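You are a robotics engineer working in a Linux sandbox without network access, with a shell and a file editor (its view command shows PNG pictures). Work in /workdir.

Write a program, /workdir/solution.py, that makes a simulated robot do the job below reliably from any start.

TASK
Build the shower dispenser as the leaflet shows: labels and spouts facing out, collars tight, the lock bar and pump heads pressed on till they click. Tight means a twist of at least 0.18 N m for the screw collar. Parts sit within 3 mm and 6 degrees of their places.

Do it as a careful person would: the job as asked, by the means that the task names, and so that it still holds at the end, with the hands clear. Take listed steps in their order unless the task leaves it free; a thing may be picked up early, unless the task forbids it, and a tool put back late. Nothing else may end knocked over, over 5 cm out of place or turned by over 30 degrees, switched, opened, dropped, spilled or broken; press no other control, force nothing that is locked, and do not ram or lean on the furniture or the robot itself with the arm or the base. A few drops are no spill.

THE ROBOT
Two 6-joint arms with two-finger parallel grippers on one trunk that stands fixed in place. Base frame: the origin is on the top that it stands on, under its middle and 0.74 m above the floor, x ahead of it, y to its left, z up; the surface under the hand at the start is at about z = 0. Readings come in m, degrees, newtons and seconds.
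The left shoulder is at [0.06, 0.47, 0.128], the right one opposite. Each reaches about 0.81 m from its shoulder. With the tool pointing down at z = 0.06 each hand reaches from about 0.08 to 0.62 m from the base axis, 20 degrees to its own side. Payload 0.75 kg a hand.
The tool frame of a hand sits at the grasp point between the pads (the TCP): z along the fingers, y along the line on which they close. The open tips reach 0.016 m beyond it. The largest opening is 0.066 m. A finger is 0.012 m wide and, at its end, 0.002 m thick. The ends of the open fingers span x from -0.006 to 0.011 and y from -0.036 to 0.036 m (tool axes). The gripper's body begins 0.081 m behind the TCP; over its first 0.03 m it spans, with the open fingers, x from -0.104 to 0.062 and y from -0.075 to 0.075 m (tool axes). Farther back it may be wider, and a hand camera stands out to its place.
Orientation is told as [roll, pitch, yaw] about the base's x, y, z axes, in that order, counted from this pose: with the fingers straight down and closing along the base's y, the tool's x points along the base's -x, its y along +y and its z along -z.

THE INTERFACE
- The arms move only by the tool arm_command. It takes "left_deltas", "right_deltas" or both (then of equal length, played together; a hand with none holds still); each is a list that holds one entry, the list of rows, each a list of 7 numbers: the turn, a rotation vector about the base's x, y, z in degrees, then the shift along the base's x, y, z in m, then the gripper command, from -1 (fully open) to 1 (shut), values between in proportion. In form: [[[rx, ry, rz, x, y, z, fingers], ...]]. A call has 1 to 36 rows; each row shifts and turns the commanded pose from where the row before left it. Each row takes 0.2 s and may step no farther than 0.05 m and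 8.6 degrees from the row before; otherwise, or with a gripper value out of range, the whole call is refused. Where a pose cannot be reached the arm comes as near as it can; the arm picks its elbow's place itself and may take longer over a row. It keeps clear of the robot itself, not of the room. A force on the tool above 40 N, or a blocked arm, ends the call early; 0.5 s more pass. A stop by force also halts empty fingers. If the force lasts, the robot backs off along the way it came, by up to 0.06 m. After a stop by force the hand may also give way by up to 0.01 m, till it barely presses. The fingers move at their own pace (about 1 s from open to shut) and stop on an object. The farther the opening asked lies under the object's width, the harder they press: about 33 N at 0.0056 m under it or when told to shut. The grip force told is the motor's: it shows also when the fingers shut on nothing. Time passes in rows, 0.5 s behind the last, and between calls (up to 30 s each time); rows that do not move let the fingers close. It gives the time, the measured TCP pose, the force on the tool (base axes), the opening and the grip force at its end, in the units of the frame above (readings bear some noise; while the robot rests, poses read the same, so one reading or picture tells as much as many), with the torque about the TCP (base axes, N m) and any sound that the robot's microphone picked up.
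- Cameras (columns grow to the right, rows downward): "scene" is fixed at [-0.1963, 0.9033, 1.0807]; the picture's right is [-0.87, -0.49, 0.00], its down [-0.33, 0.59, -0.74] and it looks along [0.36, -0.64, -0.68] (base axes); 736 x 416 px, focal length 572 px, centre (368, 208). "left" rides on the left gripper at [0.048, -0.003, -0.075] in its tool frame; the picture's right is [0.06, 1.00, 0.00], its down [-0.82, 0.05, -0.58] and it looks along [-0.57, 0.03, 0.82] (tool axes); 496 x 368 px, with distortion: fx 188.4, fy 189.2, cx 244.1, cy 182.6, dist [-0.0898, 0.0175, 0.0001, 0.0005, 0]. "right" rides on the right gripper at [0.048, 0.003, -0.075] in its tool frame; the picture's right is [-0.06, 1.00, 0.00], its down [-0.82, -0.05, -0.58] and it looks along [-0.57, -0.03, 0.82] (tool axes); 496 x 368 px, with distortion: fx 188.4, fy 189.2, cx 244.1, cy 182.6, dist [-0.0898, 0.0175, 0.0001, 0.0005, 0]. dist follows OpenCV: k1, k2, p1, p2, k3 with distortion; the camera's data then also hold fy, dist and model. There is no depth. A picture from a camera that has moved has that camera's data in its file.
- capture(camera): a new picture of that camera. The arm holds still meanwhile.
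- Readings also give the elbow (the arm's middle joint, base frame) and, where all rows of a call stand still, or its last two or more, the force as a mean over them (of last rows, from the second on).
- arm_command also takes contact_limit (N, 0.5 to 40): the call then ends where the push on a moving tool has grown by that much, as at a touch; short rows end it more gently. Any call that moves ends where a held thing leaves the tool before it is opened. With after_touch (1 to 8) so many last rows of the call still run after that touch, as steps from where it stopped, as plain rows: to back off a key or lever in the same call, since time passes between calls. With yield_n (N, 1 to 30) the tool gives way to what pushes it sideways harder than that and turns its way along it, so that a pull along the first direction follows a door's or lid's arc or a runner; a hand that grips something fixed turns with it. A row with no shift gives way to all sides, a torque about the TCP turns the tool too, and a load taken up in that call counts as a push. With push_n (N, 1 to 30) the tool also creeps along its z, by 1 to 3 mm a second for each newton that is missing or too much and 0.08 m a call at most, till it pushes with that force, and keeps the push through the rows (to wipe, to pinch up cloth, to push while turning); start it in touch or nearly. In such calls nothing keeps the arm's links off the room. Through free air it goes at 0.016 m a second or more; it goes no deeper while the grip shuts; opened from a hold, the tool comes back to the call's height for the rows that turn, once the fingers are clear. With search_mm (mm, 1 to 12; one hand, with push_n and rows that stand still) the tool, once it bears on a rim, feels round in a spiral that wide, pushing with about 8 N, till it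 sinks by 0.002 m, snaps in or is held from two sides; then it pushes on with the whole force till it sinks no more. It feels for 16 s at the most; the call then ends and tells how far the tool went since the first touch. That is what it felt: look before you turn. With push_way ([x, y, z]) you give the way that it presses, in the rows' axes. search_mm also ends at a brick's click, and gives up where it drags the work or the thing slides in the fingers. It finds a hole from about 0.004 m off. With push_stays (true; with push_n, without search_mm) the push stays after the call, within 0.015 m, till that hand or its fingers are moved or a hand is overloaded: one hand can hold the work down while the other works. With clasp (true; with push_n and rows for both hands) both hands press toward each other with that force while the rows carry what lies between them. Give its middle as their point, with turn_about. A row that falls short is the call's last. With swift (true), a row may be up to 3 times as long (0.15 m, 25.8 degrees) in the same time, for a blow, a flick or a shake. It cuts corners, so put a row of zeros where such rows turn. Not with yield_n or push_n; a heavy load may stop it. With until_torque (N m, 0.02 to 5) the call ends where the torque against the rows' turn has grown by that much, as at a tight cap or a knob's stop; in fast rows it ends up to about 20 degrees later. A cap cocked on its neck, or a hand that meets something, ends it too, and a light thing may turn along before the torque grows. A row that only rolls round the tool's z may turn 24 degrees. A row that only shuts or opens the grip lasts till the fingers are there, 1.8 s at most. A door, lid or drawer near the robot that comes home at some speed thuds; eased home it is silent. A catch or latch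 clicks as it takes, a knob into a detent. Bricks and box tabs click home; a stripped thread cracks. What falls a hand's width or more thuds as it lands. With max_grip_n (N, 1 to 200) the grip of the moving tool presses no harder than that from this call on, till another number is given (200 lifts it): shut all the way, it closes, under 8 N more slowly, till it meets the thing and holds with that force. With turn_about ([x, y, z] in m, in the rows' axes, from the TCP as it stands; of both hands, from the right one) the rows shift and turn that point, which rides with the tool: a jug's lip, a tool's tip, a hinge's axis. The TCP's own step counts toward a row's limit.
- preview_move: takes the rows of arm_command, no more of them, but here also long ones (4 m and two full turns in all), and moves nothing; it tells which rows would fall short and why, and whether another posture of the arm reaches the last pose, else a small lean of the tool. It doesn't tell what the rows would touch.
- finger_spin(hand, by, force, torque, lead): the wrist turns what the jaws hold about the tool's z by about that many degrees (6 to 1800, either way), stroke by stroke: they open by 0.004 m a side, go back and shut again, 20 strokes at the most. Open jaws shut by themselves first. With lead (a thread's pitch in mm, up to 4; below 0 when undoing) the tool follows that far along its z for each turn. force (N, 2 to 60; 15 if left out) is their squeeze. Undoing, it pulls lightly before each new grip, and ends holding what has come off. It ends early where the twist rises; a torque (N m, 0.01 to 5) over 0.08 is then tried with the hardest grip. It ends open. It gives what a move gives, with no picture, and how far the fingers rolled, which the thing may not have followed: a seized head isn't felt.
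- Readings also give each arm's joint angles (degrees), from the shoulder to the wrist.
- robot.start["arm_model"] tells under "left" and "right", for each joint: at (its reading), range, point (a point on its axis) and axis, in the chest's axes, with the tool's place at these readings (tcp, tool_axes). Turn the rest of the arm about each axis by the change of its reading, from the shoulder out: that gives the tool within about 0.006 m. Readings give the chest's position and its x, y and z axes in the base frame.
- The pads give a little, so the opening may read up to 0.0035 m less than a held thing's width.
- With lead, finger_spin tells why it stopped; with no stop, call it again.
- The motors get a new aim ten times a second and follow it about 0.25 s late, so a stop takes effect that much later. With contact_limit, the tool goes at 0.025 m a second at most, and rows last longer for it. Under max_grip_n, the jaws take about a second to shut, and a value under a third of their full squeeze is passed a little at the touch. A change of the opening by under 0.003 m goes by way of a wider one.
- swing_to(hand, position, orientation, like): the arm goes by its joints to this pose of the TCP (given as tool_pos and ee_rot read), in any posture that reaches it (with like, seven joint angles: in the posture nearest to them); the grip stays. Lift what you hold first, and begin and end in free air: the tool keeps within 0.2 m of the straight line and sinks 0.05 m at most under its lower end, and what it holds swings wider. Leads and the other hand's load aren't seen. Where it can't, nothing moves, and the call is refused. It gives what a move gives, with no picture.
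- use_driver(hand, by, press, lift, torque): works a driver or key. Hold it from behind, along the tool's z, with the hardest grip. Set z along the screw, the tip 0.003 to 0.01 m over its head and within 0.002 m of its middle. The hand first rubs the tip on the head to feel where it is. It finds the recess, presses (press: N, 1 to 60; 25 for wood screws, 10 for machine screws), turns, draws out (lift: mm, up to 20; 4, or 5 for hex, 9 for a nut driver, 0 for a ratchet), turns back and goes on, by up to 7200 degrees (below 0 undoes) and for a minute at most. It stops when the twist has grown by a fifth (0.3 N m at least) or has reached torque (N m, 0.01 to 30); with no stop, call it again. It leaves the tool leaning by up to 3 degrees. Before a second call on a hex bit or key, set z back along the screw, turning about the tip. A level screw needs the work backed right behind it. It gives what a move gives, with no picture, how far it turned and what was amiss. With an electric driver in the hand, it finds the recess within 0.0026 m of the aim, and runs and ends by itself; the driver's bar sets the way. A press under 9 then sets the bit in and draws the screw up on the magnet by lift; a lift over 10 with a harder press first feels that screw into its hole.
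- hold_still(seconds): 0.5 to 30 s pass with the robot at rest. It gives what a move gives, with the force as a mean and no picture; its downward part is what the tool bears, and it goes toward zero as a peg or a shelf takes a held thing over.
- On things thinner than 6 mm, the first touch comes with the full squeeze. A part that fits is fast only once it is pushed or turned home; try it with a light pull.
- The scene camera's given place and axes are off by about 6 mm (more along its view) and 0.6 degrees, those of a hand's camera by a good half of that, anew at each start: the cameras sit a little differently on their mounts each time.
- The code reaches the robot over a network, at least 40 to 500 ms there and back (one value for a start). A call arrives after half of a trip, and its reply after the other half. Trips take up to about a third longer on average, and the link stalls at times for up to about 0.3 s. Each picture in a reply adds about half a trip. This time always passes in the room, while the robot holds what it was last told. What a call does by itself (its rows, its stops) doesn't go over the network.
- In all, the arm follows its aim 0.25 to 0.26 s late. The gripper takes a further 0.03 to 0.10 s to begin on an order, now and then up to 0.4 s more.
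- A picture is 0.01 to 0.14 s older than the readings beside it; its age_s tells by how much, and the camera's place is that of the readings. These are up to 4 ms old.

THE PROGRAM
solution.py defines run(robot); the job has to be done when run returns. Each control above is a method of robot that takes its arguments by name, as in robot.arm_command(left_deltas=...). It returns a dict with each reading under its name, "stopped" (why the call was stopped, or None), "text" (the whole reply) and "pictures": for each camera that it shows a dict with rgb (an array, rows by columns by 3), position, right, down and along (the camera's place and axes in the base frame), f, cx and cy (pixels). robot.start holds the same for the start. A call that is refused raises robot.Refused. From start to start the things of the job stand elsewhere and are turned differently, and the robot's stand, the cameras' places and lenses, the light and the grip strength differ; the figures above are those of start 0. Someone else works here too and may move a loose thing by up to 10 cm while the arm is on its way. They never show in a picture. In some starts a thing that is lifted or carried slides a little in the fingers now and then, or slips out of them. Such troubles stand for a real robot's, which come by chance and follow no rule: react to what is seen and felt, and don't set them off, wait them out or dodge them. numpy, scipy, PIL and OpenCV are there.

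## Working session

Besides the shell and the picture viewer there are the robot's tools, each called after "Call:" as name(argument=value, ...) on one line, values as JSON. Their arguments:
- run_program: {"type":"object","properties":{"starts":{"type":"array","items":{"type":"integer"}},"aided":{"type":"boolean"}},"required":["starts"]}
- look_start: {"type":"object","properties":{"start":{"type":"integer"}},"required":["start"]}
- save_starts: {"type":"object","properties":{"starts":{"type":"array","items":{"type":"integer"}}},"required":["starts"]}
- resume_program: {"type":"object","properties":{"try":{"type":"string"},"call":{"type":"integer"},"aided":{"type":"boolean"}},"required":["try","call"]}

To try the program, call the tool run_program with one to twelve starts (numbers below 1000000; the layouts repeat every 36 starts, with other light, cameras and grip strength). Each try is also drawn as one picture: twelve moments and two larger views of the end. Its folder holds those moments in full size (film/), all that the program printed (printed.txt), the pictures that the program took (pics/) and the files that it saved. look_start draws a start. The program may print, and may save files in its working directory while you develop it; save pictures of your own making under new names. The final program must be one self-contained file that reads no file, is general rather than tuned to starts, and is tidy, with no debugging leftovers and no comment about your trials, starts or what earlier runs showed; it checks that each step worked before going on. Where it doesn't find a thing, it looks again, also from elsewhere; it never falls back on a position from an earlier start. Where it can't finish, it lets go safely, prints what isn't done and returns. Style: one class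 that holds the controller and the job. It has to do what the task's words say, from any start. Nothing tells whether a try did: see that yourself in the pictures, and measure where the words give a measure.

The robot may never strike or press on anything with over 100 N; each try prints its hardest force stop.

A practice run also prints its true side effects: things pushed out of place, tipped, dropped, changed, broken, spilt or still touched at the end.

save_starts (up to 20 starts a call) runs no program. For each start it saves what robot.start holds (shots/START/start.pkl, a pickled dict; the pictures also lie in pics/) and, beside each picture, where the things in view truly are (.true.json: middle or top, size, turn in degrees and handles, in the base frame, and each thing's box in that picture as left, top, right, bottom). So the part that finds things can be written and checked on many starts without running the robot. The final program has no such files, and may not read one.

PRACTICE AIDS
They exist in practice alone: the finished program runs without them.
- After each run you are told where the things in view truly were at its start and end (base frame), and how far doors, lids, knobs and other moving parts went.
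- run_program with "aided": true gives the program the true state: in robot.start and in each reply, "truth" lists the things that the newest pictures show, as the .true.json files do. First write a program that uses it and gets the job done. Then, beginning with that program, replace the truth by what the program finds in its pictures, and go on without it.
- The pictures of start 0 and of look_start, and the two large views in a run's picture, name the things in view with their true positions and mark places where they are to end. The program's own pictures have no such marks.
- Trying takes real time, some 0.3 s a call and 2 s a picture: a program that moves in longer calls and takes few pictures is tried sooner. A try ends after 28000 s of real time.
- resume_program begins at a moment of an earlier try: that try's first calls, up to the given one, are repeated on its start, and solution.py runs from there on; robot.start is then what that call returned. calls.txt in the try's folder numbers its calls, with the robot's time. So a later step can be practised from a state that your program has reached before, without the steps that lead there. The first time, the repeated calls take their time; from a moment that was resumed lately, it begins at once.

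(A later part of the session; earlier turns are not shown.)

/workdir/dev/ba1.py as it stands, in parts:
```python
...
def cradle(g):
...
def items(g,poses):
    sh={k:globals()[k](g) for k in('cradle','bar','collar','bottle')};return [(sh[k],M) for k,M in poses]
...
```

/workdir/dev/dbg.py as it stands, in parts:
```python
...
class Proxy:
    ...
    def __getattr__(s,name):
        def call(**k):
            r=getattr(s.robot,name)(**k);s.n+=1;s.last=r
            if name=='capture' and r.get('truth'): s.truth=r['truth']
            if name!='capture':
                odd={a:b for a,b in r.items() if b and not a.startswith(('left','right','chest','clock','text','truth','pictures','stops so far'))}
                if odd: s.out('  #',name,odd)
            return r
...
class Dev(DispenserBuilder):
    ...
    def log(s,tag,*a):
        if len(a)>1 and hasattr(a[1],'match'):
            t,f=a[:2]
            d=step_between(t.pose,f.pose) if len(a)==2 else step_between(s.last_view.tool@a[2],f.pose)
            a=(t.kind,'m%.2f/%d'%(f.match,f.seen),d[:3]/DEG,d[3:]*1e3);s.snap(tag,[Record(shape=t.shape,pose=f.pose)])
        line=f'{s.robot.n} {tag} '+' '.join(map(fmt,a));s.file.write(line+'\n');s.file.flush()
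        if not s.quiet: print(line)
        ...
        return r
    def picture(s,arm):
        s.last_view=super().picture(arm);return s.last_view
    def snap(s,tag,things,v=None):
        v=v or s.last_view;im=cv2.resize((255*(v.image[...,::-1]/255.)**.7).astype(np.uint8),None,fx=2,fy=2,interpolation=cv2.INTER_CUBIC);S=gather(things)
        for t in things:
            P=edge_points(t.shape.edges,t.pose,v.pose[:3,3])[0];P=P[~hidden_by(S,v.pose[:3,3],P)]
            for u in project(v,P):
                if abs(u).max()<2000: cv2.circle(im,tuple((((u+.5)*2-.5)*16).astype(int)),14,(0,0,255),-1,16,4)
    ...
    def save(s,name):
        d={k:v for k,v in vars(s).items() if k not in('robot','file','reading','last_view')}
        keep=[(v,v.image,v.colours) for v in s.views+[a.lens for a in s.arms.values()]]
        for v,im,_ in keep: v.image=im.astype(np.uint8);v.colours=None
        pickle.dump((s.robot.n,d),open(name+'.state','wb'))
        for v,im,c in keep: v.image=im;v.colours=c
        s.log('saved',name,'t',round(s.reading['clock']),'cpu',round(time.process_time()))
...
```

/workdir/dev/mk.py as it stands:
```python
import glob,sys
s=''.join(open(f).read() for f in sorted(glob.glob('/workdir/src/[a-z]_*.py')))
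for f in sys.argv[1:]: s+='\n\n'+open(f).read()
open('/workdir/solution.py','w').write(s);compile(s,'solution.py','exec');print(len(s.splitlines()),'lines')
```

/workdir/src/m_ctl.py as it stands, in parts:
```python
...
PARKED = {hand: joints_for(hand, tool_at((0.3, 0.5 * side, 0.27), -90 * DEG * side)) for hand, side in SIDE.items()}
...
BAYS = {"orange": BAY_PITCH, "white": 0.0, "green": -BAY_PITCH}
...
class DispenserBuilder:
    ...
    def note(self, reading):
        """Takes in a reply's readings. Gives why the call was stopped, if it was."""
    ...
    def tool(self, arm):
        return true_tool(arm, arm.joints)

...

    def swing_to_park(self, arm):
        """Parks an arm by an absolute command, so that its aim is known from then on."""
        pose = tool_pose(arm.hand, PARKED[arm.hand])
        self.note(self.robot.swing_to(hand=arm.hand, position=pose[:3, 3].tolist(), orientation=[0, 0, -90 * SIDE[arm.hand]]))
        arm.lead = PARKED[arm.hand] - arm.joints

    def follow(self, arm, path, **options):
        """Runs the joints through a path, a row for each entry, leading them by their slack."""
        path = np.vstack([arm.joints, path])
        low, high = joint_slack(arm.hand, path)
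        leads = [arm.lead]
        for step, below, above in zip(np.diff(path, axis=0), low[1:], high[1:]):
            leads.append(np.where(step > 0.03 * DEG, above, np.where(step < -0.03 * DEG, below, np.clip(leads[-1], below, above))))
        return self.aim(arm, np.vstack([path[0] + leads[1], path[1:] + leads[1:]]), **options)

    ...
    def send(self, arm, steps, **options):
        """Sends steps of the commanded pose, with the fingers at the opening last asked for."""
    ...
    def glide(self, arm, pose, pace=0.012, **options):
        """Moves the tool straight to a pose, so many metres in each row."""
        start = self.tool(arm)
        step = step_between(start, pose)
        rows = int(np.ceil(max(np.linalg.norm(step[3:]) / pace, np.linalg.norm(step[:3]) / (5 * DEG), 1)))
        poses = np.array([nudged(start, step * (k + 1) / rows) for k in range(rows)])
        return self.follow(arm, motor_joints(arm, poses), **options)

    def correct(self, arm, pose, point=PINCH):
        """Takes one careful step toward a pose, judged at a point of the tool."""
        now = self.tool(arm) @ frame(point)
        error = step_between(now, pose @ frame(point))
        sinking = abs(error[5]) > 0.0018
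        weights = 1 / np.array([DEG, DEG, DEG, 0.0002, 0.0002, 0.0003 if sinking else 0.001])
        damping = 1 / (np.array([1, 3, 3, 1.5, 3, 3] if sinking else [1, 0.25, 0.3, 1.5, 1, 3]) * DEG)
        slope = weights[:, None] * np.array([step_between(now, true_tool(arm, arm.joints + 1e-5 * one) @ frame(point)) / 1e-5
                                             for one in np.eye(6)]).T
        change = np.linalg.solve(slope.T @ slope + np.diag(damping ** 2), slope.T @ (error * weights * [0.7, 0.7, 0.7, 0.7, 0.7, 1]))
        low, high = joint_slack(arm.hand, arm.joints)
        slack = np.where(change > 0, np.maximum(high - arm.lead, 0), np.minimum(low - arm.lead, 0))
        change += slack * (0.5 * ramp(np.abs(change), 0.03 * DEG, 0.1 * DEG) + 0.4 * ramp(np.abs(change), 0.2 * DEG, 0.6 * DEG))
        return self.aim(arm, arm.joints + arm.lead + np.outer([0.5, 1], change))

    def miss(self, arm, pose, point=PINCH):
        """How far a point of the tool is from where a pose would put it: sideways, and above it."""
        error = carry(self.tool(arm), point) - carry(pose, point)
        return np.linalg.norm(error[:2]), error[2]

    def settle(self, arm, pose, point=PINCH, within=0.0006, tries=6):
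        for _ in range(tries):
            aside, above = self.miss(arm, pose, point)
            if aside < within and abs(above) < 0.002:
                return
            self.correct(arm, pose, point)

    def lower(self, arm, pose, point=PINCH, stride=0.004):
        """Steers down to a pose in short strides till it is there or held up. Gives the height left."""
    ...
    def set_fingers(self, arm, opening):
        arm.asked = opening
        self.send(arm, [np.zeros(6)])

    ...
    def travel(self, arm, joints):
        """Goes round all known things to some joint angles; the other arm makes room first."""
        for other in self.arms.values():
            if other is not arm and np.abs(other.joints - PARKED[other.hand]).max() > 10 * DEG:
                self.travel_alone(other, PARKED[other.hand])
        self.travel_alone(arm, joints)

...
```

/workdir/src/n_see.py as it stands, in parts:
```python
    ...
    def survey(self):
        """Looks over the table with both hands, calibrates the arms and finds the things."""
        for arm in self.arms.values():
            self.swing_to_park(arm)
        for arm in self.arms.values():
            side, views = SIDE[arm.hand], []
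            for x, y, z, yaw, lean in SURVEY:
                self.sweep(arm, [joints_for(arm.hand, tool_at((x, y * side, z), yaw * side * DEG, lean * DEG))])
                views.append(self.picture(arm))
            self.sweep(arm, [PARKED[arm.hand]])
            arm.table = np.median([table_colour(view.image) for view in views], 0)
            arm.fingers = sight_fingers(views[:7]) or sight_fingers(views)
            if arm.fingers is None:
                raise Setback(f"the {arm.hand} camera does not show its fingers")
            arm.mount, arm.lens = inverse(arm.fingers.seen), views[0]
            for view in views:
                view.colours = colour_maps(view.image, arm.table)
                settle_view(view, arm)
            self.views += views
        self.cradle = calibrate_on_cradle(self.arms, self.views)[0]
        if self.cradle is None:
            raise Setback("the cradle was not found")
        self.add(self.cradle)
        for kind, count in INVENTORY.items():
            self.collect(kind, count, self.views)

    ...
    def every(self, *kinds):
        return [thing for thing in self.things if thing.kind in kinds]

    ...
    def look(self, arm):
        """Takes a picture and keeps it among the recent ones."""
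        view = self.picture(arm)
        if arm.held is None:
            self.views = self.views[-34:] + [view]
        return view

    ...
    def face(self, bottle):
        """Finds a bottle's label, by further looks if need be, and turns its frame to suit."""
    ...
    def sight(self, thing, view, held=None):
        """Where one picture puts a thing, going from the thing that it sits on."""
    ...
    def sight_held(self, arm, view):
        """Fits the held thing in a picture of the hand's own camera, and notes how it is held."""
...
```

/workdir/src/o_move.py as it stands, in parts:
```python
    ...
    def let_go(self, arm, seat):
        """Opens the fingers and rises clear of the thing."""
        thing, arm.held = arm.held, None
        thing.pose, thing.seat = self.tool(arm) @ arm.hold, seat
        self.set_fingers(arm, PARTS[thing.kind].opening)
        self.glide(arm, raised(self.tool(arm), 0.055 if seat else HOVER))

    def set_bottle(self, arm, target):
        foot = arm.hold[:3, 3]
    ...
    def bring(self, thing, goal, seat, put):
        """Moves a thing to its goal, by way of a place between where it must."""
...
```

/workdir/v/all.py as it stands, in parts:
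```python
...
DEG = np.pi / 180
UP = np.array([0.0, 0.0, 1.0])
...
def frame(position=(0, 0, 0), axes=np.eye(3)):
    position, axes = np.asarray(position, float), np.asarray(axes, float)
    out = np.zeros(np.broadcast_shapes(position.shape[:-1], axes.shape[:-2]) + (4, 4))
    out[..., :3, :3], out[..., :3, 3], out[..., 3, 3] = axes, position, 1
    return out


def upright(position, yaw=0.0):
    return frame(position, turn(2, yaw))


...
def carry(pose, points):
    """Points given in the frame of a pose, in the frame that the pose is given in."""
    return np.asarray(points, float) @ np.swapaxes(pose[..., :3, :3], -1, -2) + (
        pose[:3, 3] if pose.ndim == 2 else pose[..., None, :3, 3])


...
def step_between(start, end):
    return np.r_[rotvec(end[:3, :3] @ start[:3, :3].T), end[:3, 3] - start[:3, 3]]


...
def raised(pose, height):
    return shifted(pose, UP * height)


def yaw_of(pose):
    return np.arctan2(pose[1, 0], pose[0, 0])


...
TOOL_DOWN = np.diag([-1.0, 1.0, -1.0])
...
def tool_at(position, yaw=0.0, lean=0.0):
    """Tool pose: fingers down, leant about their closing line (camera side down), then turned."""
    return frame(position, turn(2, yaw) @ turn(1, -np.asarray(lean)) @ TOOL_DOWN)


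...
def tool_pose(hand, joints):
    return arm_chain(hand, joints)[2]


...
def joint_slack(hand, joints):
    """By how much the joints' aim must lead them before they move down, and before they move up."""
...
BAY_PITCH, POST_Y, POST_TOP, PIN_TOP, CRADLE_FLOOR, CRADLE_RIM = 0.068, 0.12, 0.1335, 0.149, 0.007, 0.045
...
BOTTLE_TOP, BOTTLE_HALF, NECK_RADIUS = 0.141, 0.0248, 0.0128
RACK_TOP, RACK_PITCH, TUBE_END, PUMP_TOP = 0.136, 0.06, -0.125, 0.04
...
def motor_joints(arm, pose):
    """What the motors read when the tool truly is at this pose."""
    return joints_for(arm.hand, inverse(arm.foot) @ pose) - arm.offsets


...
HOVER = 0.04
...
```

```bash
cd /workdir && python3 - <<'EOF'
import re
p='src/m_ctl.py';s=open(p).read()
a=s.index('    def swing_to_park(self, arm):');b=s.index('    def follow(self')
s=s[:a]+'''    def anchor(self, arm, joints):
        """Aims an arm by an absolute command, so that its aim is known from then on."""
        pose = tool_pose(arm.hand, joints)
        angles = Rotation.from_matrix(pose[:3, :3] @ TOOL_DOWN).as_euler("xyz", degrees=True)
        self.note(self.robot.swing_to(hand=arm.hand, position=pose[:3, 3].tolist(), orientation=angles.tolist(),
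                                      like=np.insert(joints / DEG, 2, 0).tolist()))
        arm.lead = joints - arm.joints

'''+s[b:]
s=s.replace('''        now = self.tool(arm) @ frame(point)
        error = step_between(now, pose @ frame(point))''','''        point = np.reshape(point, (-1, 3)).mean(0)
        now = self.tool(arm) @ frame(point)
        error = step_between(now, pose @ frame(point))''')
s=s.replace('''        error = carry(self.tool(arm), point) - carry(pose, point)
        return np.linalg.norm(error[:2]), error[2]''','''        error = np.reshape(carry(self.tool(arm), point) - carry(pose, point), (-1, 3))
        return np.linalg.norm(error[:, :2], axis=1).max(), error[:, 2].mean()''')
open(p,'w').write(s)
p='src/n_see.py';s=open(p).read()
s=s.replace("self.swing_to_park(arm)","self.anchor(arm, PARKED[arm.hand])")
open(p,'w').write(s)
p='src/o_move.py';s=open(p).read()
s=s.replace('''        self.glide(arm, raised(self.tool(arm), 0.055 if seat else HOVER))
''','''        self.glide(arm, raised(self.tool(arm), 0.055 if seat else HOVER))
        q = arm.joints; self.anchor(arm, arm.joints + np.mean(joint_slack(arm.hand, arm.joints), 0)); self.log("anchor", (arm.joints - q) / DEG, arm.lead / DEG)
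''')
open(p,'w').write(s)
EOF
grep -n "joint angles" -r runs/018_start3/printed.txt | head -2
cat > dev/ex9.py <<'EOF'
def tr(B,*names):
    B.robot.capture(camera='scene')
    B.log('   T',*[(t['name'][-9:],str(t['centre']),str(t['yaw']),t['tilt'],str(t['foot_top_z'])) for t in B.robot.truth if any(n in t['name'] for n in names) and (t['centre'][2]>.1 or 'bottle' in t['name'])])
def run(robot):
    B=Dev(robot);B.quiet=True;B.survey()
    for k in BAYS: B.face(B.every(k)[0])
    for k,y in BAYS.items(): B.bring(B.every(k)[0],B.cradle.pose@frame((0,y,CRADLE_FLOOR)),B.cradle,B.set_bottle)
    pumps=sorted(B.every('pump'),key=lambda t:-t.pose[1,3])
    for k,p in zip(BAYS,pumps):
        b=B.every(k)[0];B.bring(p,b.pose@frame(BOTTLE_TOP*UP),b,B.set_pump)
    def put(arm,target):
        foot=arm.hold[:3,3]
        B.settle(arm,raised(target,0.048),foot,0.001);B.log('entry',B.miss(arm,target,foot))
        B.glide(arm,raised(target,0.025),0.006)
        B.settle(arm,raised(target,0.022),foot,0.0005);B.log('boss',B.miss(arm,target,foot))
        left=B.lower(arm,raised(target,-.001),foot);B.log('down',B.miss(arm,target,foot),arm.force,arm.lead/DEG)
        if left>.004:
            B.send(arm,[np.zeros(6)]*3,push_n=10,search_mm=3,push_way=[0,0,-1]);arm.lead=np.zeros(6)
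            B.log('searched',B.miss(arm,target,foot),arm.force)
    for pump,collar in zip(pumps,sorted(B.every('collar'),key=lambda t:-t.pose[1,3])):
        B.bring(collar,pump.pose@frame(-0.005*UP),pump,put);tr(B,'collar')
        arm=B.arms['right' if collar.pose[1,3]<0 else 'left']
        gs=tool_at(collar.pose[:3,3]+0.014*UP,np.arange(0,360,10)*DEG);q=motor_joints(arm,gs);g=gs[np.abs(q[:,5]+40*DEG).argmin()]
        arm.asked=.05;B.travel(arm,motor_joints(arm,raised(g,0.025)));f=B.sight(collar,B.look(arm));B.log('c',collar,f);collar.pose=f.pose
        g[:3,3]=collar.pose[:3,3]+.014*UP
        B.lower(arm,g,np.zeros(3));B.settle(arm,g,np.zeros(3));B.log('grip',B.miss(arm,g,np.zeros(3)),arm.joints/DEG)
        B.note(B.robot.finger_spin(hand=arm.hand,by=1000,force=15,torque=.26,lead=3));arm.lead=np.zeros(6)
        B.log('spun',B.miss(arm,g,np.zeros(3)),arm.opening);collar.pose=raised(collar.pose,-.006)
        B.set_fingers(arm,.05);B.glide(arm,raised(B.tool(arm),.03));B.anchor(arm, arm.joints + np.mean(joint_slack(arm.hand, arm.joints), 0))
        B.log('c',collar,B.sight(collar,B.look(arm)));tr(B,'collar')
    def press(arm,target,pt,name):
        for F in (5,10,15,20,25,30):
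            B.send(arm,[np.zeros(6)]*10,push_n=F,push_way=[0,0,-1]);arm.lead=np.zeros(6);B.log('press',F,B.miss(arm,target,pt),arm.force);tr(B,name)
    def putbar(arm,target):
        pins=carry(arm.hold,[(0,k*POST_Y,0) for k in (-1,1)])
        B.settle(arm,raised(target,0.06),pins,0.0015);B.glide(arm,raised(target,0.03),0.006)
        B.log('held',arm.held,B.sight_held(arm,B.look(arm)),arm.hold)
        B.settle(arm,raised(target,0.026),pins,0.0007);B.log('entry',B.miss(arm,target,pins))
        B.lower(arm,raised(target,-.001),pins);B.log('down',B.miss(arm,target,pins),arm.force,arm.lead/DEG);tr(B,'bar')
        press(arm,target,pins,'bar')
    B.save('collars');B.quiet=False
    bar=B.every('bar')[0];goal=B.cradle.pose@frame(POST_TOP*UP)
    B.bring(bar,goal,B.cradle,putbar);tr(B,'bar')
    def puthead(arm,target):
        foot=arm.hold[:3,3]
        B.settle(arm,raised(target,0.016),foot,0.0005);B.log('entry',B.miss(arm,target,foot))
        B.lower(arm,raised(target,-.001),foot);B.log('down',B.miss(arm,target,foot),arm.force,arm.lead/DEG);tr(B,'head')
        press(arm,target,foot,'head')
    for pump,head in zip(pumps,sorted(B.every('head'),key=lambda t:-t.pose[1,3])):
        B.bring(head,upright(carry(pump.pose,(PUMP_TOP-.012)*UP),yaw_of(B.cradle.pose)),pump,puthead);B.quiet=True
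    B.save('end')
EOF
python3 dev/mk.py dev/dbg.py dev/ex9.py
```

```text
23:right_joint angles: [68.6, 29.7, 0.0, 60.8, -4.5, 91.2, 15.1]
1528 lines
```

Call:
run_program(starts=[13,3,11], aided=true)

```text
start 13: the program crashed; ended at 137 s after 69 calls; force stops 0; side effects: none; picture: runs/020_start13/film.png
truly, at the start (base frame, m): orange dispenser bottle middle [0.049, 0.189, 0.071], turned 53.0 degrees; dip tube pump middle [0.395, -0.33, 0.094], turned -90.0 degrees; white dispenser bottle middle [0.421, 0.306, 0.071], turned 125.0 degrees; dip tube pump middle [0.395, -0.39, 0.094], turned -90.0 degrees; green dispenser bottle middle [0.409, 0.066, 0.071], turned -72.0 degrees; dip tube pump middle [0.395, -0.45, 0.094], turned -90.0 degrees; screw collar middle [0.323, -0.388, 0.009], turned -36.0 degrees; pump head middle [0.422, -0.007, 0.011], turned 109.0 degrees; screw collar middle [0.383, -0.088, 0.009], turned 138.0 degrees; pump head middle [0.211, -0.292, 0.011], turned 95.0 degrees; screw collar middle [0.412, -0.227, 0.009], turned -155.0 degrees; pump head middle [0.2, -0.217, 0.011], turned -74.0 degrees; lock bar middle [0.155, 0.006, 0.003], turned -77.0 degrees
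truly, at the end (base frame, m): orange dispenser bottle middle [0.051, 0.189, 0.071], turned 53.0 degrees; dip tube pump middle [0.395, -0.33, 0.094], turned -90.0 degrees; white dispenser bottle middle [0.421, 0.306, 0.071], turned 125.0 degrees; dip tube pump middle [0.395, -0.39, 0.094], turned -90.0 degrees; green dispenser bottle middle [0.409, 0.066, 0.071], turned -72.0 degrees; dip tube pump middle [0.395, -0.45, 0.094], turned -90.0 degrees; screw collar middle [0.323, -0.388, 0.009], turned -36.0 degrees; pump head middle [0.422, -0.007, 0.011], turned 109.0 degrees; screw collar middle [0.383, -0.088, 0.009], turned 138.0 degrees; pump head middle [0.211, -0.292, 0.011], turned 95.0 degrees; screw collar middle [0.412, -0.227, 0.009], turned -155.0 degrees; pump head middle [0.2, -0.217, 0.011], turned -74.0 degrees; lock bar middle [0.155, 0.006, 0.003], turned -77.0 degrees
Traceback (most recent call last):
  File "solution.py", line 1484, in run
    for k,y in BAYS.items(): B.bring(B.every(k)[0],B.cradle.pose@frame((0,y,CRADLE_FLOOR)),B.cradle,B.set_bottle)
                             ~~~~~~~^^^^^^^^^^^^^^^^^^^^^^^^^^^^^^^^^^^^^^^^^^^^^^^^^^^^^^^^^^^^^^^^^^^^^^^^^^^^^
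  File "solution.py", line 1408, in bring
    target = self.approach(arm, move.goal @ grasps[move.leave] @ inverse(grasps[move.take]), move.seat)
  File "solution.py", line 1360, in approach
    self.travel(arm, self.vantage(arm, above, goal[:3, 3]))
    ~~~~~~~~~~~^^^^^^^^^^^^^^^^^^^^^^^^^^^^^^^^^^^^^^^^^^^^
  File "solution.py", line 1159, in travel
    self.travel_alone(arm, joints)
    ~~~~~~~~~~~~~~~~~^^^^^^^^^^^^^
  File "solution.py", line 1165, in travel_alone
    self.sweep(arm, corners[1:], 0.036 if arm.held is None else 0.026)
    ~~~~~~~~~~^^^^^^^^^^^^^^^^^^^^^^^^^^^^^^^^^^^^^^^^^^^^^^^^^^^^^^^^
  File "solution.py", line 1152, in sweep
    raise Setback(f"the {arm.hand} arm was stopped on its way")
<run_path>.Setback: the left arm was stopped on its way

start 3: the program crashed; ended at 828 s after 385 calls; force stops 0; side effects: pump bottle is still touched; picture: runs/020_start3/film.png
truly, at the start (base frame, m): orange dispenser bottle middle [0.322, 0.157, 0.071], turned 119.0 degrees; dip tube pump middle [0.345, -0.18, 0.094], turned -90.0 degrees; white dispenser bottle middle [0.343, 0.443, 0.071], turned 60.0 degrees; dip tube pump middle [0.345, -0.24, 0.094], turned -90.0 degrees; green dispenser bottle middle [0.282, 0.306, 0.071], turned -179.0 degrees; dip tube pump middle [0.345, -0.3, 0.094], turned -90.0 degrees; screw collar middle [0.371, 0.049, 0.009], turned -33.0 degrees; pump head middle [0.206, -0.383, 0.011], turned -86.0 degrees; screw collar middle [0.086, 0.01, 0.009], turned -86.0 degrees; pump head middle [0.448, -0.205, 0.011], turned -127.0 degrees; screw collar middle [0.356, -0.054, 0.009], turned 127.0 degrees; pump head middle [0.123, -0.101, 0.011], turned 22.0 degrees; lock bar middle [0.057,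 0.231, 0.003], turned 170.0 degrees; leaflet middle [0.601, 0.013, 0.133], turned -88.0 degrees
truly, at the end (base frame, m): orange dispenser bottle middle [0.25, 0.118, 0.079], turned -93.0 degrees; dip tube pump middle [0.25, 0.118, 0.106], turned -50.0 degrees; white dispenser bottle middle [0.25, 0.05, 0.079], turned -93.0 degrees; dip tube pump middle [0.25, 0.051, 0.107], turned -63.0 degrees; green dispenser bottle middle [0.334, -0.314, 0.206], turned 7.0 degrees; dip tube pump middle [0.351, -0.317, 0.228], turned 88.0 degrees; screw collar middle [0.25, 0.118, 0.146], turned -46.0 degrees; pump head middle [0.206, -0.383, 0.011], turned -86.0 degrees; screw collar middle [0.25, 0.05, 0.147], turned -174.0 degrees; pump head middle [0.448, -0.205, 0.011], turned -127.0 degrees; screw collar middle [0.374, -0.321, 0.263], turned 169.0 degrees; pump head middle [0.123, -0.101, 0.011], turned 22.0 degrees; lock bar middle [0.057, 0.231, 0.003], turned 170.0 degrees; leaflet middle [0.601, 0.013, 0.133], turned -88.0 degrees
383 move bar left 44.7 (0 1) (0 1) True
385   # arm_command {'stopped': 'stopped in row 18 (right hand): the held thing left the tool; the commanded pose is now the measured one', 'stopped in row 18 (right hand)': 'the held thing left the tool; the commanded pose is now the measured one'}
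Traceback (most recent call last):
  File "solution.py", line 1520, in run
    B.bring(bar,goal,B.cradle,putbar);tr(B,'bar')
    ~~~~~~~^^^^^^^^^^^^^^^^^^^^^^^^^^
  File "solution.py", line 1407, in bring
    self.pick(arm, thing, grasps[move.take])
    ~~~~~~~~~^^^^^^^^^^^^^^^^^^^^^^^^^^^^^^^
  File "solution.py", line 1325, in pick
    self.travel(arm, motor_joints(arm, raised(thing.pose @ grasp, HOVER)))
    ~~~~~~~~~~~^^^^^^^^^^^^^^^^^^^^^^^^^^^^^^^^^^^^^^^^^^^^^^^^^^^^^^^^^^^
  File "solution.py", line 1158, in travel
    self.travel_alone(other, PARKED[other.hand])
    ~~~~~~~~~~~~~~~~~^^^^^^^^^^^^^^^^^^^^^^^^^^^
  File "solution.py", line 1165, in travel_alone
    self.sweep(arm, corners[1:], 0.036 if arm.held is None else 0.026)
    ~~~~~~~~~~^^^^^^^^^^^^^^^^^^^^^^^^^^^^^^^^^^^^^^^^^^^^^^^^^^^^^^^^
  File "solution.py", line 1152, in sweep
    raise Setback(f"the {arm.hand} arm was stopped on its way")
<run_path>.Setback: the right arm was stopped on its way

start 11: the program crashed; ended at 954 s after 435 calls; force stops 0; side effects: pump bar is still touched; picture: runs/020_start11/film.png
truly, at the start (base frame, m): orange dispenser bottle middle [0.069, 0.106, 0.071], turned 97.0 degrees; dip tube pump middle [0.395, -0.23, 0.094], turned -90.0 degrees; white dispenser bottle middle [0.4, 0.319, 0.071], turned -15.0 degrees; dip tube pump middle [0.395, -0.29, 0.094], turned -90.0 degrees; green dispenser bottle middle [0.438, 0.215, 0.071], turned 84.0 degrees; dip tube pump middle [0.395, -0.35, 0.094], turned -90.0 degrees; screw collar middle [0.087, -0.085, 0.009], turned 141.0 degrees; pump head middle [0.155, 0.077, 0.011], turned -165.0 degrees; screw collar middle [0.269, -0.301, 0.009], turned -132.0 degrees; pump head middle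 [0.221, -0.178, 0.011], turned -169.0 degrees; screw collar middle [0.339, -0.269, 0.009], turned -122.0 degrees; pump head middle [0.539, -0.358, 0.011], turned -66.0 degrees; lock bar middle [0.293, 0.3, 0.01], turned 97.0 degrees; leaflet middle [0.599, -0.088, 0.133], turned -72.0 degrees
truly, at the end (base frame, m): orange dispenser bottle middle [0.299, 0.067, 0.079], turned -90.0 degrees; dip tube pump middle [0.299, 0.067, 0.106], turned -59.0 degrees; white dispenser bottle middle [0.301, -0.001, 0.079], turned -90.0 degrees; dip tube pump middle [0.301, -0.001, 0.107], turned -54.0 degrees; green dispenser bottle middle [0.3, -0.068, 0.079], turned -93.0 degrees; dip tube pump middle [0.301, -0.068, 0.107], turned -46.0 degrees; screw collar middle [0.299, 0.067, 0.146], turned 158.0 degrees; pump head middle [0.155, 0.077, 0.011], turned -165.0 degrees; screw collar middle [0.3, -0.068, 0.146], turned -97.0 degrees; pump head middle [0.221, -0.178, 0.011], turned -169.0 degrees; screw collar middle [0.301, -0.001, 0.15], turned -14.0 degrees; pump head middle [0.539, -0.358, 0.011], turned -66.0 degrees; lock bar middle [0.16, 0.069, 0.049], turned 81.0 degrees
380 move bar left 190.0 (1 1) (1 1) True
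385 pick sight bar m0.95/84 [-0.3  0.2  0. ] [-0.2  0.1 -0.4]
389 at (1.0 -1.0)
390 width 53.7
394 held bar m0.81/78 [ 0.2  0.1 -0.1] [-0.   0.3  1.1]
394 seat cradle m0.88/32 [ 0. -0.  0.] [ 0.7 -0.3  0.3]
399 held bar m0.80/78 [ 0.  0. -0.] [-0.  0.  0.]
404 entry (0.5 25.8)
411   # arm_command {'heard': 'snap'}
413 down (0.9 0.4) [-1.3  2.5 12.5] [ 0.  -0.1  0.  -0.4 -0.9 -0.3]
414    T (lock bar [0.3, 0.0, 0.137] 90.0 0 [0.134, 0.14])
415 press 5 (0.8 0.4) [-6.1  9.1 -0.8]
416    T (lock bar [0.3, 0.0, 0.137] 90.0 0 [0.134, 0.14])
417 press 10 (1.0 0.2) [-3.2  3.8 15.2]
418    T (lock bar [0.3, 0.0, 0.137] 90.0 0 [0.134, 0.14])
419 press 15 (1.0 0.2) [-2.9  4.8 15.5]
420    T (lock bar [0.3, 0.0, 0.137] 90.0 0 [0.134, 0.14])
421 press 20 (1.3 -0.1) [-4.8  9.3 21.5]
422    T (lock bar [0.3, 0.0, 0.137] 90.0 0 [0.134, 0.14])
423 press 25 (6.2 -22.2) [-1.1 -0.1 19.7]
424    T (lock bar [0.3, 0.0, 0.137] 90.0 0 [0.134, 0.14])
425 press 30 (9.5 -28.9) [-3.2  2.8 28.8]
426    T (lock bar [0.3, 0.0, 0.137] 90.0 0 [0.134, 0.14])
428   # arm_command {'heard': 'pop'}
429 anchor [ 0.1 -0.  -0.1  0.   0.   0. ] [-0.1 -1.  -0.4 -0.  -0.  -0. ]
430 left bar m0.19/13 [ 0.  -0.  -1.5] [-0.5  0.1 -0. ]
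431    T (lock bar [0.3, 0.0, 0.138] 90.0 0 [0.135, 0.141])
431 move head left 10.3 (0 1) (0 1) True
435 pick sight head m0.19/41 [-0.  -0.  -0.7] [0.5 0.  0. ]
Traceback (most recent call last):
  File "solution.py", line 1527, in run
    B.bring(head,upright(carry(pump.pose,(PUMP_TOP-.012)*UP),yaw_of(B.cradle.pose)),pump,puthead);B.quiet=True
    ~~~~~~~^^^^^^^^^^^^^^^^^^^^^^^^^^^^^^^^^^^^^^^^^^^^^^^^^^^^^^^^^^^^^^^^^^^^^^^^^^^^^^^^^^^^^^
  File "solution.py", line 1407, in bring
    self.pick(arm, thing, grasps[move.take])
    ~~~~~~~~~^^^^^^^^^^^^^^^^^^^^^^^^^^^^^^^
  File "solution.py", line 1329, in pick
    raise Setback(f"the {thing.kind} is not where it was")
<run_path>.Setback: the head is not where it was
```

```bash
cd /workdir && cut -c1-230 runs/020_start13/log.txt; echo; grep -n -A100 "move collar" runs/020_start3/log.txt | grep -v "width\| at \|anchor\|pick sight\| T " | cut -c1-200 | cut -d- -f2- | tail -42;  echo; grep -A100 "move collar" runs/020_start11/log.txt | grep -v "width\| at \|anchor\|pick sight" | cut -c1-200 | head -48
```

```text
60 move orange left 0.6 (7 11) (7 11) True
63 pick sight orange m0.97/40 [0.  0.  0.2] [-0.9 -0.2 -0.2]
66 at (0.5 0.7)
67 width 25.4
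69   # arm_command {'stopped': 'stopped in row 1 (left hand): the held thing left the tool; the commanded pose is now the measured one', 'stopped in row 1 (left hand)': 'the held thing left the tool; the commanded pose is now the 

67:242 move collar left 1.0 (0 20) (0 17) True
254 held collar m0.89/19 [ 1.6  0.9 -0. ] [ 0.  -0.1  0.3]
254 seat pump m0.61/44 [ 0.  -0.6  1. ] [ 0.2  0.8 -0. ]
256 entry (0.3 49.4)
261 boss (0.2 23.6)
268 down (0.8 -0.4) [ 1.8 -3.6  6.6] [-0.5 -0.9  0.9  0.3 -0.8 -1. ]
272 left collar m0.97/34 [0.1 0.1 0.5] [ 0.7 -1.3 -0.5]
275 c collar m0.88/33 [ 0.3 -0.3  1.1] [ 0.2  0.4 -0.1]
280 grip (0.5 -0.8) [-61.5   9.6  91.5  -0.1  79.8 -43.9]
281 spun (1.4 -2.5) 49.5
285 c collar m0.90/33 [ 0.3  0.1 -2.6] [-0.1  0.7 -0.3]
85:286 move collar left 0.6 (7 3) (7 13) True
299 held collar m0.94/25 [ 0.2 -0.4  0.1] [-0.5 -0.3  0.1]
299 seat pump m0.71/43 [-0.4 -0.4 -0.3] [-0.5 -0.9  0.1]
301 entry (0.6 48.3)
303 boss (0.1 20.7)
309 down (0.7 -0.6) [-1.   1.3  3.8] [ 0.  -0.5 -0.  -0.  -0.1 -0. ]
313 left collar m0.91/33 [ 0.   0.1 -0. ] [-0.  -0.4  0.2]
316 c collar m0.81/34 [ 0.1 -0.5 -0.2] [-0.2  0.3  0.3]
322 grip (0.5 -1.5) [-65.4  21.6  73.9  -0.1  85.5 -37.7]
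323   # finger_spin {'fingers rolled': 629.0, 'strokes': 5}
323 spun (0.8 0.3) 66.0
327 c collar m0.91/34 [-0.   0.2 -0.3] [-1.   1.2  0.3]
103:328 move collar right 1.0 (0 4) (0 22) True
341 held collar m0.94/21 [-1.4  0.8 -0. ] [-0.4 -0.6  0.3]
341 seat pump m0.93/40 [-0.5  0.3  0.9] [0.6 0.3 0.1]
344 entry (0.9 48.2)
351 boss (0.9 22.6)
360 down (0.3 -1.2) [ 1.5  2.9 14.1] [ 0.2 -0.1  1.3 -0.1 -0.7  0.4]
364 left collar m0.81/34 [ 0.3  0.3 -1.2] [ 0.6 -1.2 -0.2]
367 c collar m0.80/33 [-0.   0.   0.1] [-0.5 -0.5 -0.1]
377 grip (0.4 -0.2) [ 68.5  28.7  62.8  -4.6  90.  -40.7]
378   # finger_spin {'fingers rolled': 430.0, 'strokes': 9}
378 spun (2.3 -18.5) 66.0
382 c collar m0.20/34 [ 0.  0. -0.] [ 0.7 -0.  -0. ]
383 saved collars t 822 cpu 79
383 move bar left 44.7 (0 1) (0 1) True
385   # arm_command {'stopped': 'stopped in row 18 (right hand): the held thing left the tool; the commanded pose is now the measured one', 'stopped in row 18 (right hand)': 'the held thing left t

242 move collar left 2.7 (0 18) (0 18) True
255 held collar m0.89/19 [ 1.6  1.  -0. ] [ 0.4 -0.5 -0.2]
255 seat pump m0.66/44 [ 0.1 -0.7  0.3] [0.7 0.  0.2]
257 entry (0.8 49.1)
264 boss (1.9 20.6)
271 down (1.1 0.6) [ 3.6 -6.   8.8] [-0.1 -0.9  1.3 -0.2 -0.8 -0. ]
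275 left collar m0.82/35 [0. 0. 0.] [ 0.2 -0.1 -0.2]
276    T (ew collar [0.301, 0.067, 0.152] 170.0 0 [0.143, 0.161])
278 c collar m0.77/33 [0.4 0.2 0.6] [0.1 0.5 0.2]
284 grip (0.5 -0.2) [-59.4  23.6  71.1   2.1  86.7 -36.1]
285 spun (0.9 -1.0) 65.8
289 c collar m0.88/34 [ 0.4 -0.3  0.9] [-1.8  0.3  0.6]
290    T (ew collar [0.299, 0.068, 0.146] 159.0 0 [0.137, 0.155])
290 move collar right 1.8 (3 0) (3 1) True
304 held collar m0.81/21 [ 2.9 -1.9  0.1] [ 0.  -0.1  0.6]
304 seat pump m0.79/39 [ 0.2 -0.  -0.5] [-0.   0.  -0.1]
306 entry (0.8 46.8)
308 boss (0.4 21.8)
314 down (2.2 1.0) [1.2 0.5 7.7] [ 0.3 -0.3  0.2  0.5  0.4  0.7]
318 left collar m0.88/34 [-0.2 -0.4 -0.5] [-3.1 -1.  -0.4]
319    T (ew collar [0.299, 0.068, 0.146] 159.0 0 [0.137, 0.155]) (ew collar [0.3, 0.0, 0.152] -66.0 0 [0.143, 0.161])
321 c collar m0.74/34 [-0.  -0.3  0.2] [ 0.1  0.4 -0. ]
326 grip (0.5 -1.2) [ 61.4  37.4  46.9   2.6  97.8 -39.4]
327   # finger_spin {'fingers rolled': 319.0, 'strokes': 6}
327 spun (2.4 3.9) 65.6
331 c collar m0.89/33 [ 0.4 -0.2 -0.8] [ 0.6 -0.7  0.6]
332    T (ew collar [0.299, 0.068, 0.146] 159.0 0 [0.137, 0.155]) (ew collar [0.3, 0.0, 0.15] -16.0 0 [0.14, 0.159])
332 move collar right 7.6 (0 3) (0 1) True
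343 held collar m0.81/19 [-1.9  1.4 -0. ] [ 0.  -0.3  0.6]
343 seat pump m0.83/42 [-0.1 -0.1 -1.4] [ 0.2  0.6 -0.2]
348 entry (0.5 46.9)
351 boss (0.5 22.1)
357 down (0.3 -0.2) [2.7 4.6 9.7] [-0.1 -0.6  0.4  0.  -0.7 -0.3]
361 left collar m0.90/33 [-0.  -0.3 -1.3] [-1.6 -0.5 -0.1]
362    T (ew collar [0.299, 0.068, 0.146] 159.0 0 [0.137, 0.155]) (ew collar [0.3, -0.068, 0.152] -120.0 0 [0.143, 0.161]) (ew collar [0.3, 0.0, 0.15] -16.0 0 [0.14, 0.159])
364 c collar m0.84/33 [-0.2 -0.8 -1.3] [-0.4  0.1 -0.4]
374 grip (0.1 -0.9) [ 57.6  22.3  72.5   2.5  86.9 -43.2]
375   # finger_spin {'fingers rolled': 696.0, 'strokes': 5}
375 spun (0.9 -3.9) 66.1
379 c collar m0.91/33 [ 0.4 -0.5 -1.2] [1.  0.1 0.7]
380    T (ew collar [0.299, 0.068, 0.146] 159.0 0 [0.137, 0.155]) (ew collar [0.3, -0.068, 0.146] -97.0 0 [0.137, 0.156]) (ew collar [0.3, 0.0, 0.15] -16.0 0 [0.14, 0.159])
380 saved collars t 866 cpu 80
380 move bar left 190.0 (1 1) (1 1) True
394 held bar m0.81/78 [ 0.2  0.1 -0.1] [-0.   0.3  1.1]
394 seat cradle m0.88/32 [ 0. -0.  0.] [ 0.7 -0.3  0.3]
399 held bar m0.80/78 [ 0.  0. -0.] [-0.  0.  0.]
404 entry (0.5 25.8)
411   # arm_command {'heard': 'snap'}
```

```bash
cd /workdir && cat dev/dim.py | head -45; python3 - <<'EOF'
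import re
p='dev/dbg.py';s=open(p).read()
s=s.replace("""    def picture(s,arm):
        s.last_view=super().picture(arm);return s.last_view""","""    def picture(s,arm):
        v=s.last_view=super().picture(arm)
        if s.things:
            d=Record(**{k:x for k,x in vars(v).items() if k not in('colours','image','mask')});d.image=v.image.astype(np.uint8);d.table=arm.table
            d.things=[Record(kind=t.kind,pose=t.pose.copy(),held=t is arm.held,seat=getattr(t.seat,'kind',None)) for t in s.things];d.hold=getattr(arm,'hold',None);d.truth=s.robot.truth
            pickle.dump(d,open('v%04d.view'%s.robot.n,'wb'))
        return v""")
s=s.replace("if b and not a.startswith(('left',","if b and not a.startswith(('stopped in','left',")
open(p,'w').write(s)
EOF
ls runs/020_start11/pics | head -5; ls runs/020_start11/*.jpg | sed 's/.*\///' | tr '\n' ' '; du -sh runs; df -h . | tail -1
```

```text
from cal import *
def fitdims(make,G,cases,slack,reaches=(4,3,2,2,1.5),sig=.003,masked=True):
    "cases: list of (pose, views, others); make(G)->{tag:edges},solids"
    keys=list(G);G0=dict(G);poses=[c[0].copy() for c in cases]
    def sh(g):
        e,s=make(Record(**{k:v/1e3 for k,v in g.items()}));return shape(list(e.values()),s),np.concatenate([[k]*len(v) for k,v in e.items()])
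    for reach in reaches:
        S,tags=sh(G);alt=[sh({**G,k:G[k]+.01})[0] for k in keys];H=np.eye(len(keys))/(sig*1e3)**2;b=-H@np.array([G[k]-G0[k] for k in keys]);st={};back=[]
        for n,(p0,views,others) in enumerate(cases):
            pose=poses[n];K=np.diag(1/np.array(slack)**2);Hh=np.zeros((6+len(keys),)*2);Hh[:6,:6]=K;bb=np.r_[K@step_between(pose,p0),np.zeros(len(keys))]
            B=gather([Record(shape=S,pose=pose)]+others)
            for v in views:
                eye=v.pose[:3,3];P,D,O=edge_points(S.edges,pose,eye);ok=(read_map(v.mask,project(v,P))==0)
                if ok.sum()<4: continue
                ok&=~hidden_by(B,eye,P)
                if ok.sum()<4: continue
                P=P[ok];off,nr,w=trace_edges(v,P,D[ok],O[ok],S.edges[ok,10],reach);U=project(v,P)
                g=((project(v,P+1e-5*np.eye(3)[:,None])-U)*nr).sum(-1).T/1e-5
                J=np.c_[np.cross(P-pose[:3,3],g),g,np.array([((edge_points(a.edges,pose,eye)[0][ok]-P)*g).sum(1)/.01 for a in alt]).T]
                t=w/(1+(off/(.3*reach))**2);Hh+=J.T@(J*t[:,None]);bb+=J.T@(t*off)
                for k in set(tags[ok]): st.setdefault(str(k),[]).append(np.c_[off,w][tags[ok]==k])
            I=np.linalg.inv(Hh[:6,:6]);H=H+Hh[6:,6:]-Hh[6:,:6]@I@Hh[:6,6:];b=b+bb[6:]-Hh[6:,:6]@I@bb[:6];back.append((I,bb[:6],Hh[:6,6:]))
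        x=np.linalg.solve(H,b)
        for k,d in zip(keys,x): G[k]+=d
        for n,(I,b6,C) in enumerate(back): poses[n]=nudged(poses[n],I@(b6-C@x))
    print(' '.join(f'{k}={G[k]:.2f}({s:.2f})' for k,s in zip(keys,np.sqrt(np.diag(np.linalg.inv(H))))))
    print(' '.join(f'{k}:{len(x)}/{((x[:,1]>.3)&(abs(x[:,0])<.8)).mean():.2f}' for k,x in sorted((k,np.concatenate(x)) for k,x in st.items())))
    return sh(G)[0],poses
def near(V,p,d): return [v for v in V if np.linalg.norm(v.pose[:3,3]-p)<d]
def crop(v,things,p,r=45,s=4):
    u=np.clip(project(v,np.array(p,float)),r,(496-r,368-r)).astype(int);return draw(v,things,s,(u[0]-r,u[1]-r,u[0]+r,u[1]+r))
def inview(v,p): return not read_map(v.mask,project(v,np.array(p,float)))
SETS={f:quick(f) for f in FILES[::2]+['runs/006_start35/log.pkl']}
SETS['runs/006_start35/log.pkl'][1][13:]=SETS['runs/006_start35/log.pkl'][1][13:20]+SETS['runs/006_start35/log.pkl'][1][32:]
def cases(name,z=0,dyaw=0,d=.33,pick=lambda T:T):
    o=[]
    for f,(arms,V,cr,truth) in SETS.items():
        for t in pick([t for t in truth if name in t['name']]):
            p=np.r_[t['centre'][:2]+wrapped(cr.pose[:2,3],.05),z];o.append((upright(p,(t['yaw']+dyaw)*DEG),near(V,p,d),[cr]))
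    return o
def show(S,poses,C,z,n=4,r=45,s=4):
    c=sorted([(np.linalg.norm(v.pose[:3,3]-p[:3,3]-z*UP),k,j) for k,(p,cs) in enumerate(zip(poses,C)) for j,v in enumerate(cs[1]) if inview(v,p[:3,3]+z*UP)])
    return [crop(C[k][1][j],[Record(shape=S,pose=poses[k])],poses[k][:3,3]+z*UP,r,s) for _,k,j in [c[i] for i in (0,2,5,12,30)[:n]]]
000_left.json
000_left.png
000_right.json
000_right.png
000_scene.json
s0065_pick_sight.jpg s0077_held.jpg s0077_seat.jpg s0091_left.jpg s0093_pick_sight.jpg s0104_held.jpg s0104_seat.jpg s0123_left.jpg s0126_pick_sight.jpg s0137_held.jpg s0137_seat.jpg s0154_left.jpg s0158_pick_sight.jpg s0170_held.jpg s0170_seat.jpg s0173_.jpg s0184_left.jpg s0187_pick_sight.jpg s0198_held.jpg s0198_seat.jpg s0200_.jpg s0212_left.jpg s0215_pick_sight.jpg s0224_held.jpg s0224_seat.jpg s0227_.jpg s0242_left.jpg s0246_pick_sight.jpg s0255_held.jpg s0255_seat.jpg s0275_left.jpg s0278_c.jpg s0289_c.jpg s0295_pick_sight.jpg s0304_held.jpg s0304_seat.jpg s0318_left.jpg s0321_c.jpg s0331_c.jpg s0335_pick_sight.jpg s0343_held.jpg s0343_seat.jpg s0361_left.jpg s0364_c.jpg s0379_c.jpg s0385_pick_sight.jpg s0394_held.jpg s0394_seat.jpg s0399_held.jpg s0430_left.jpg s0435_pick_sight.jpg 1.1G	runs
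/dev/vda        252G  2.6G   79G   4% /
```

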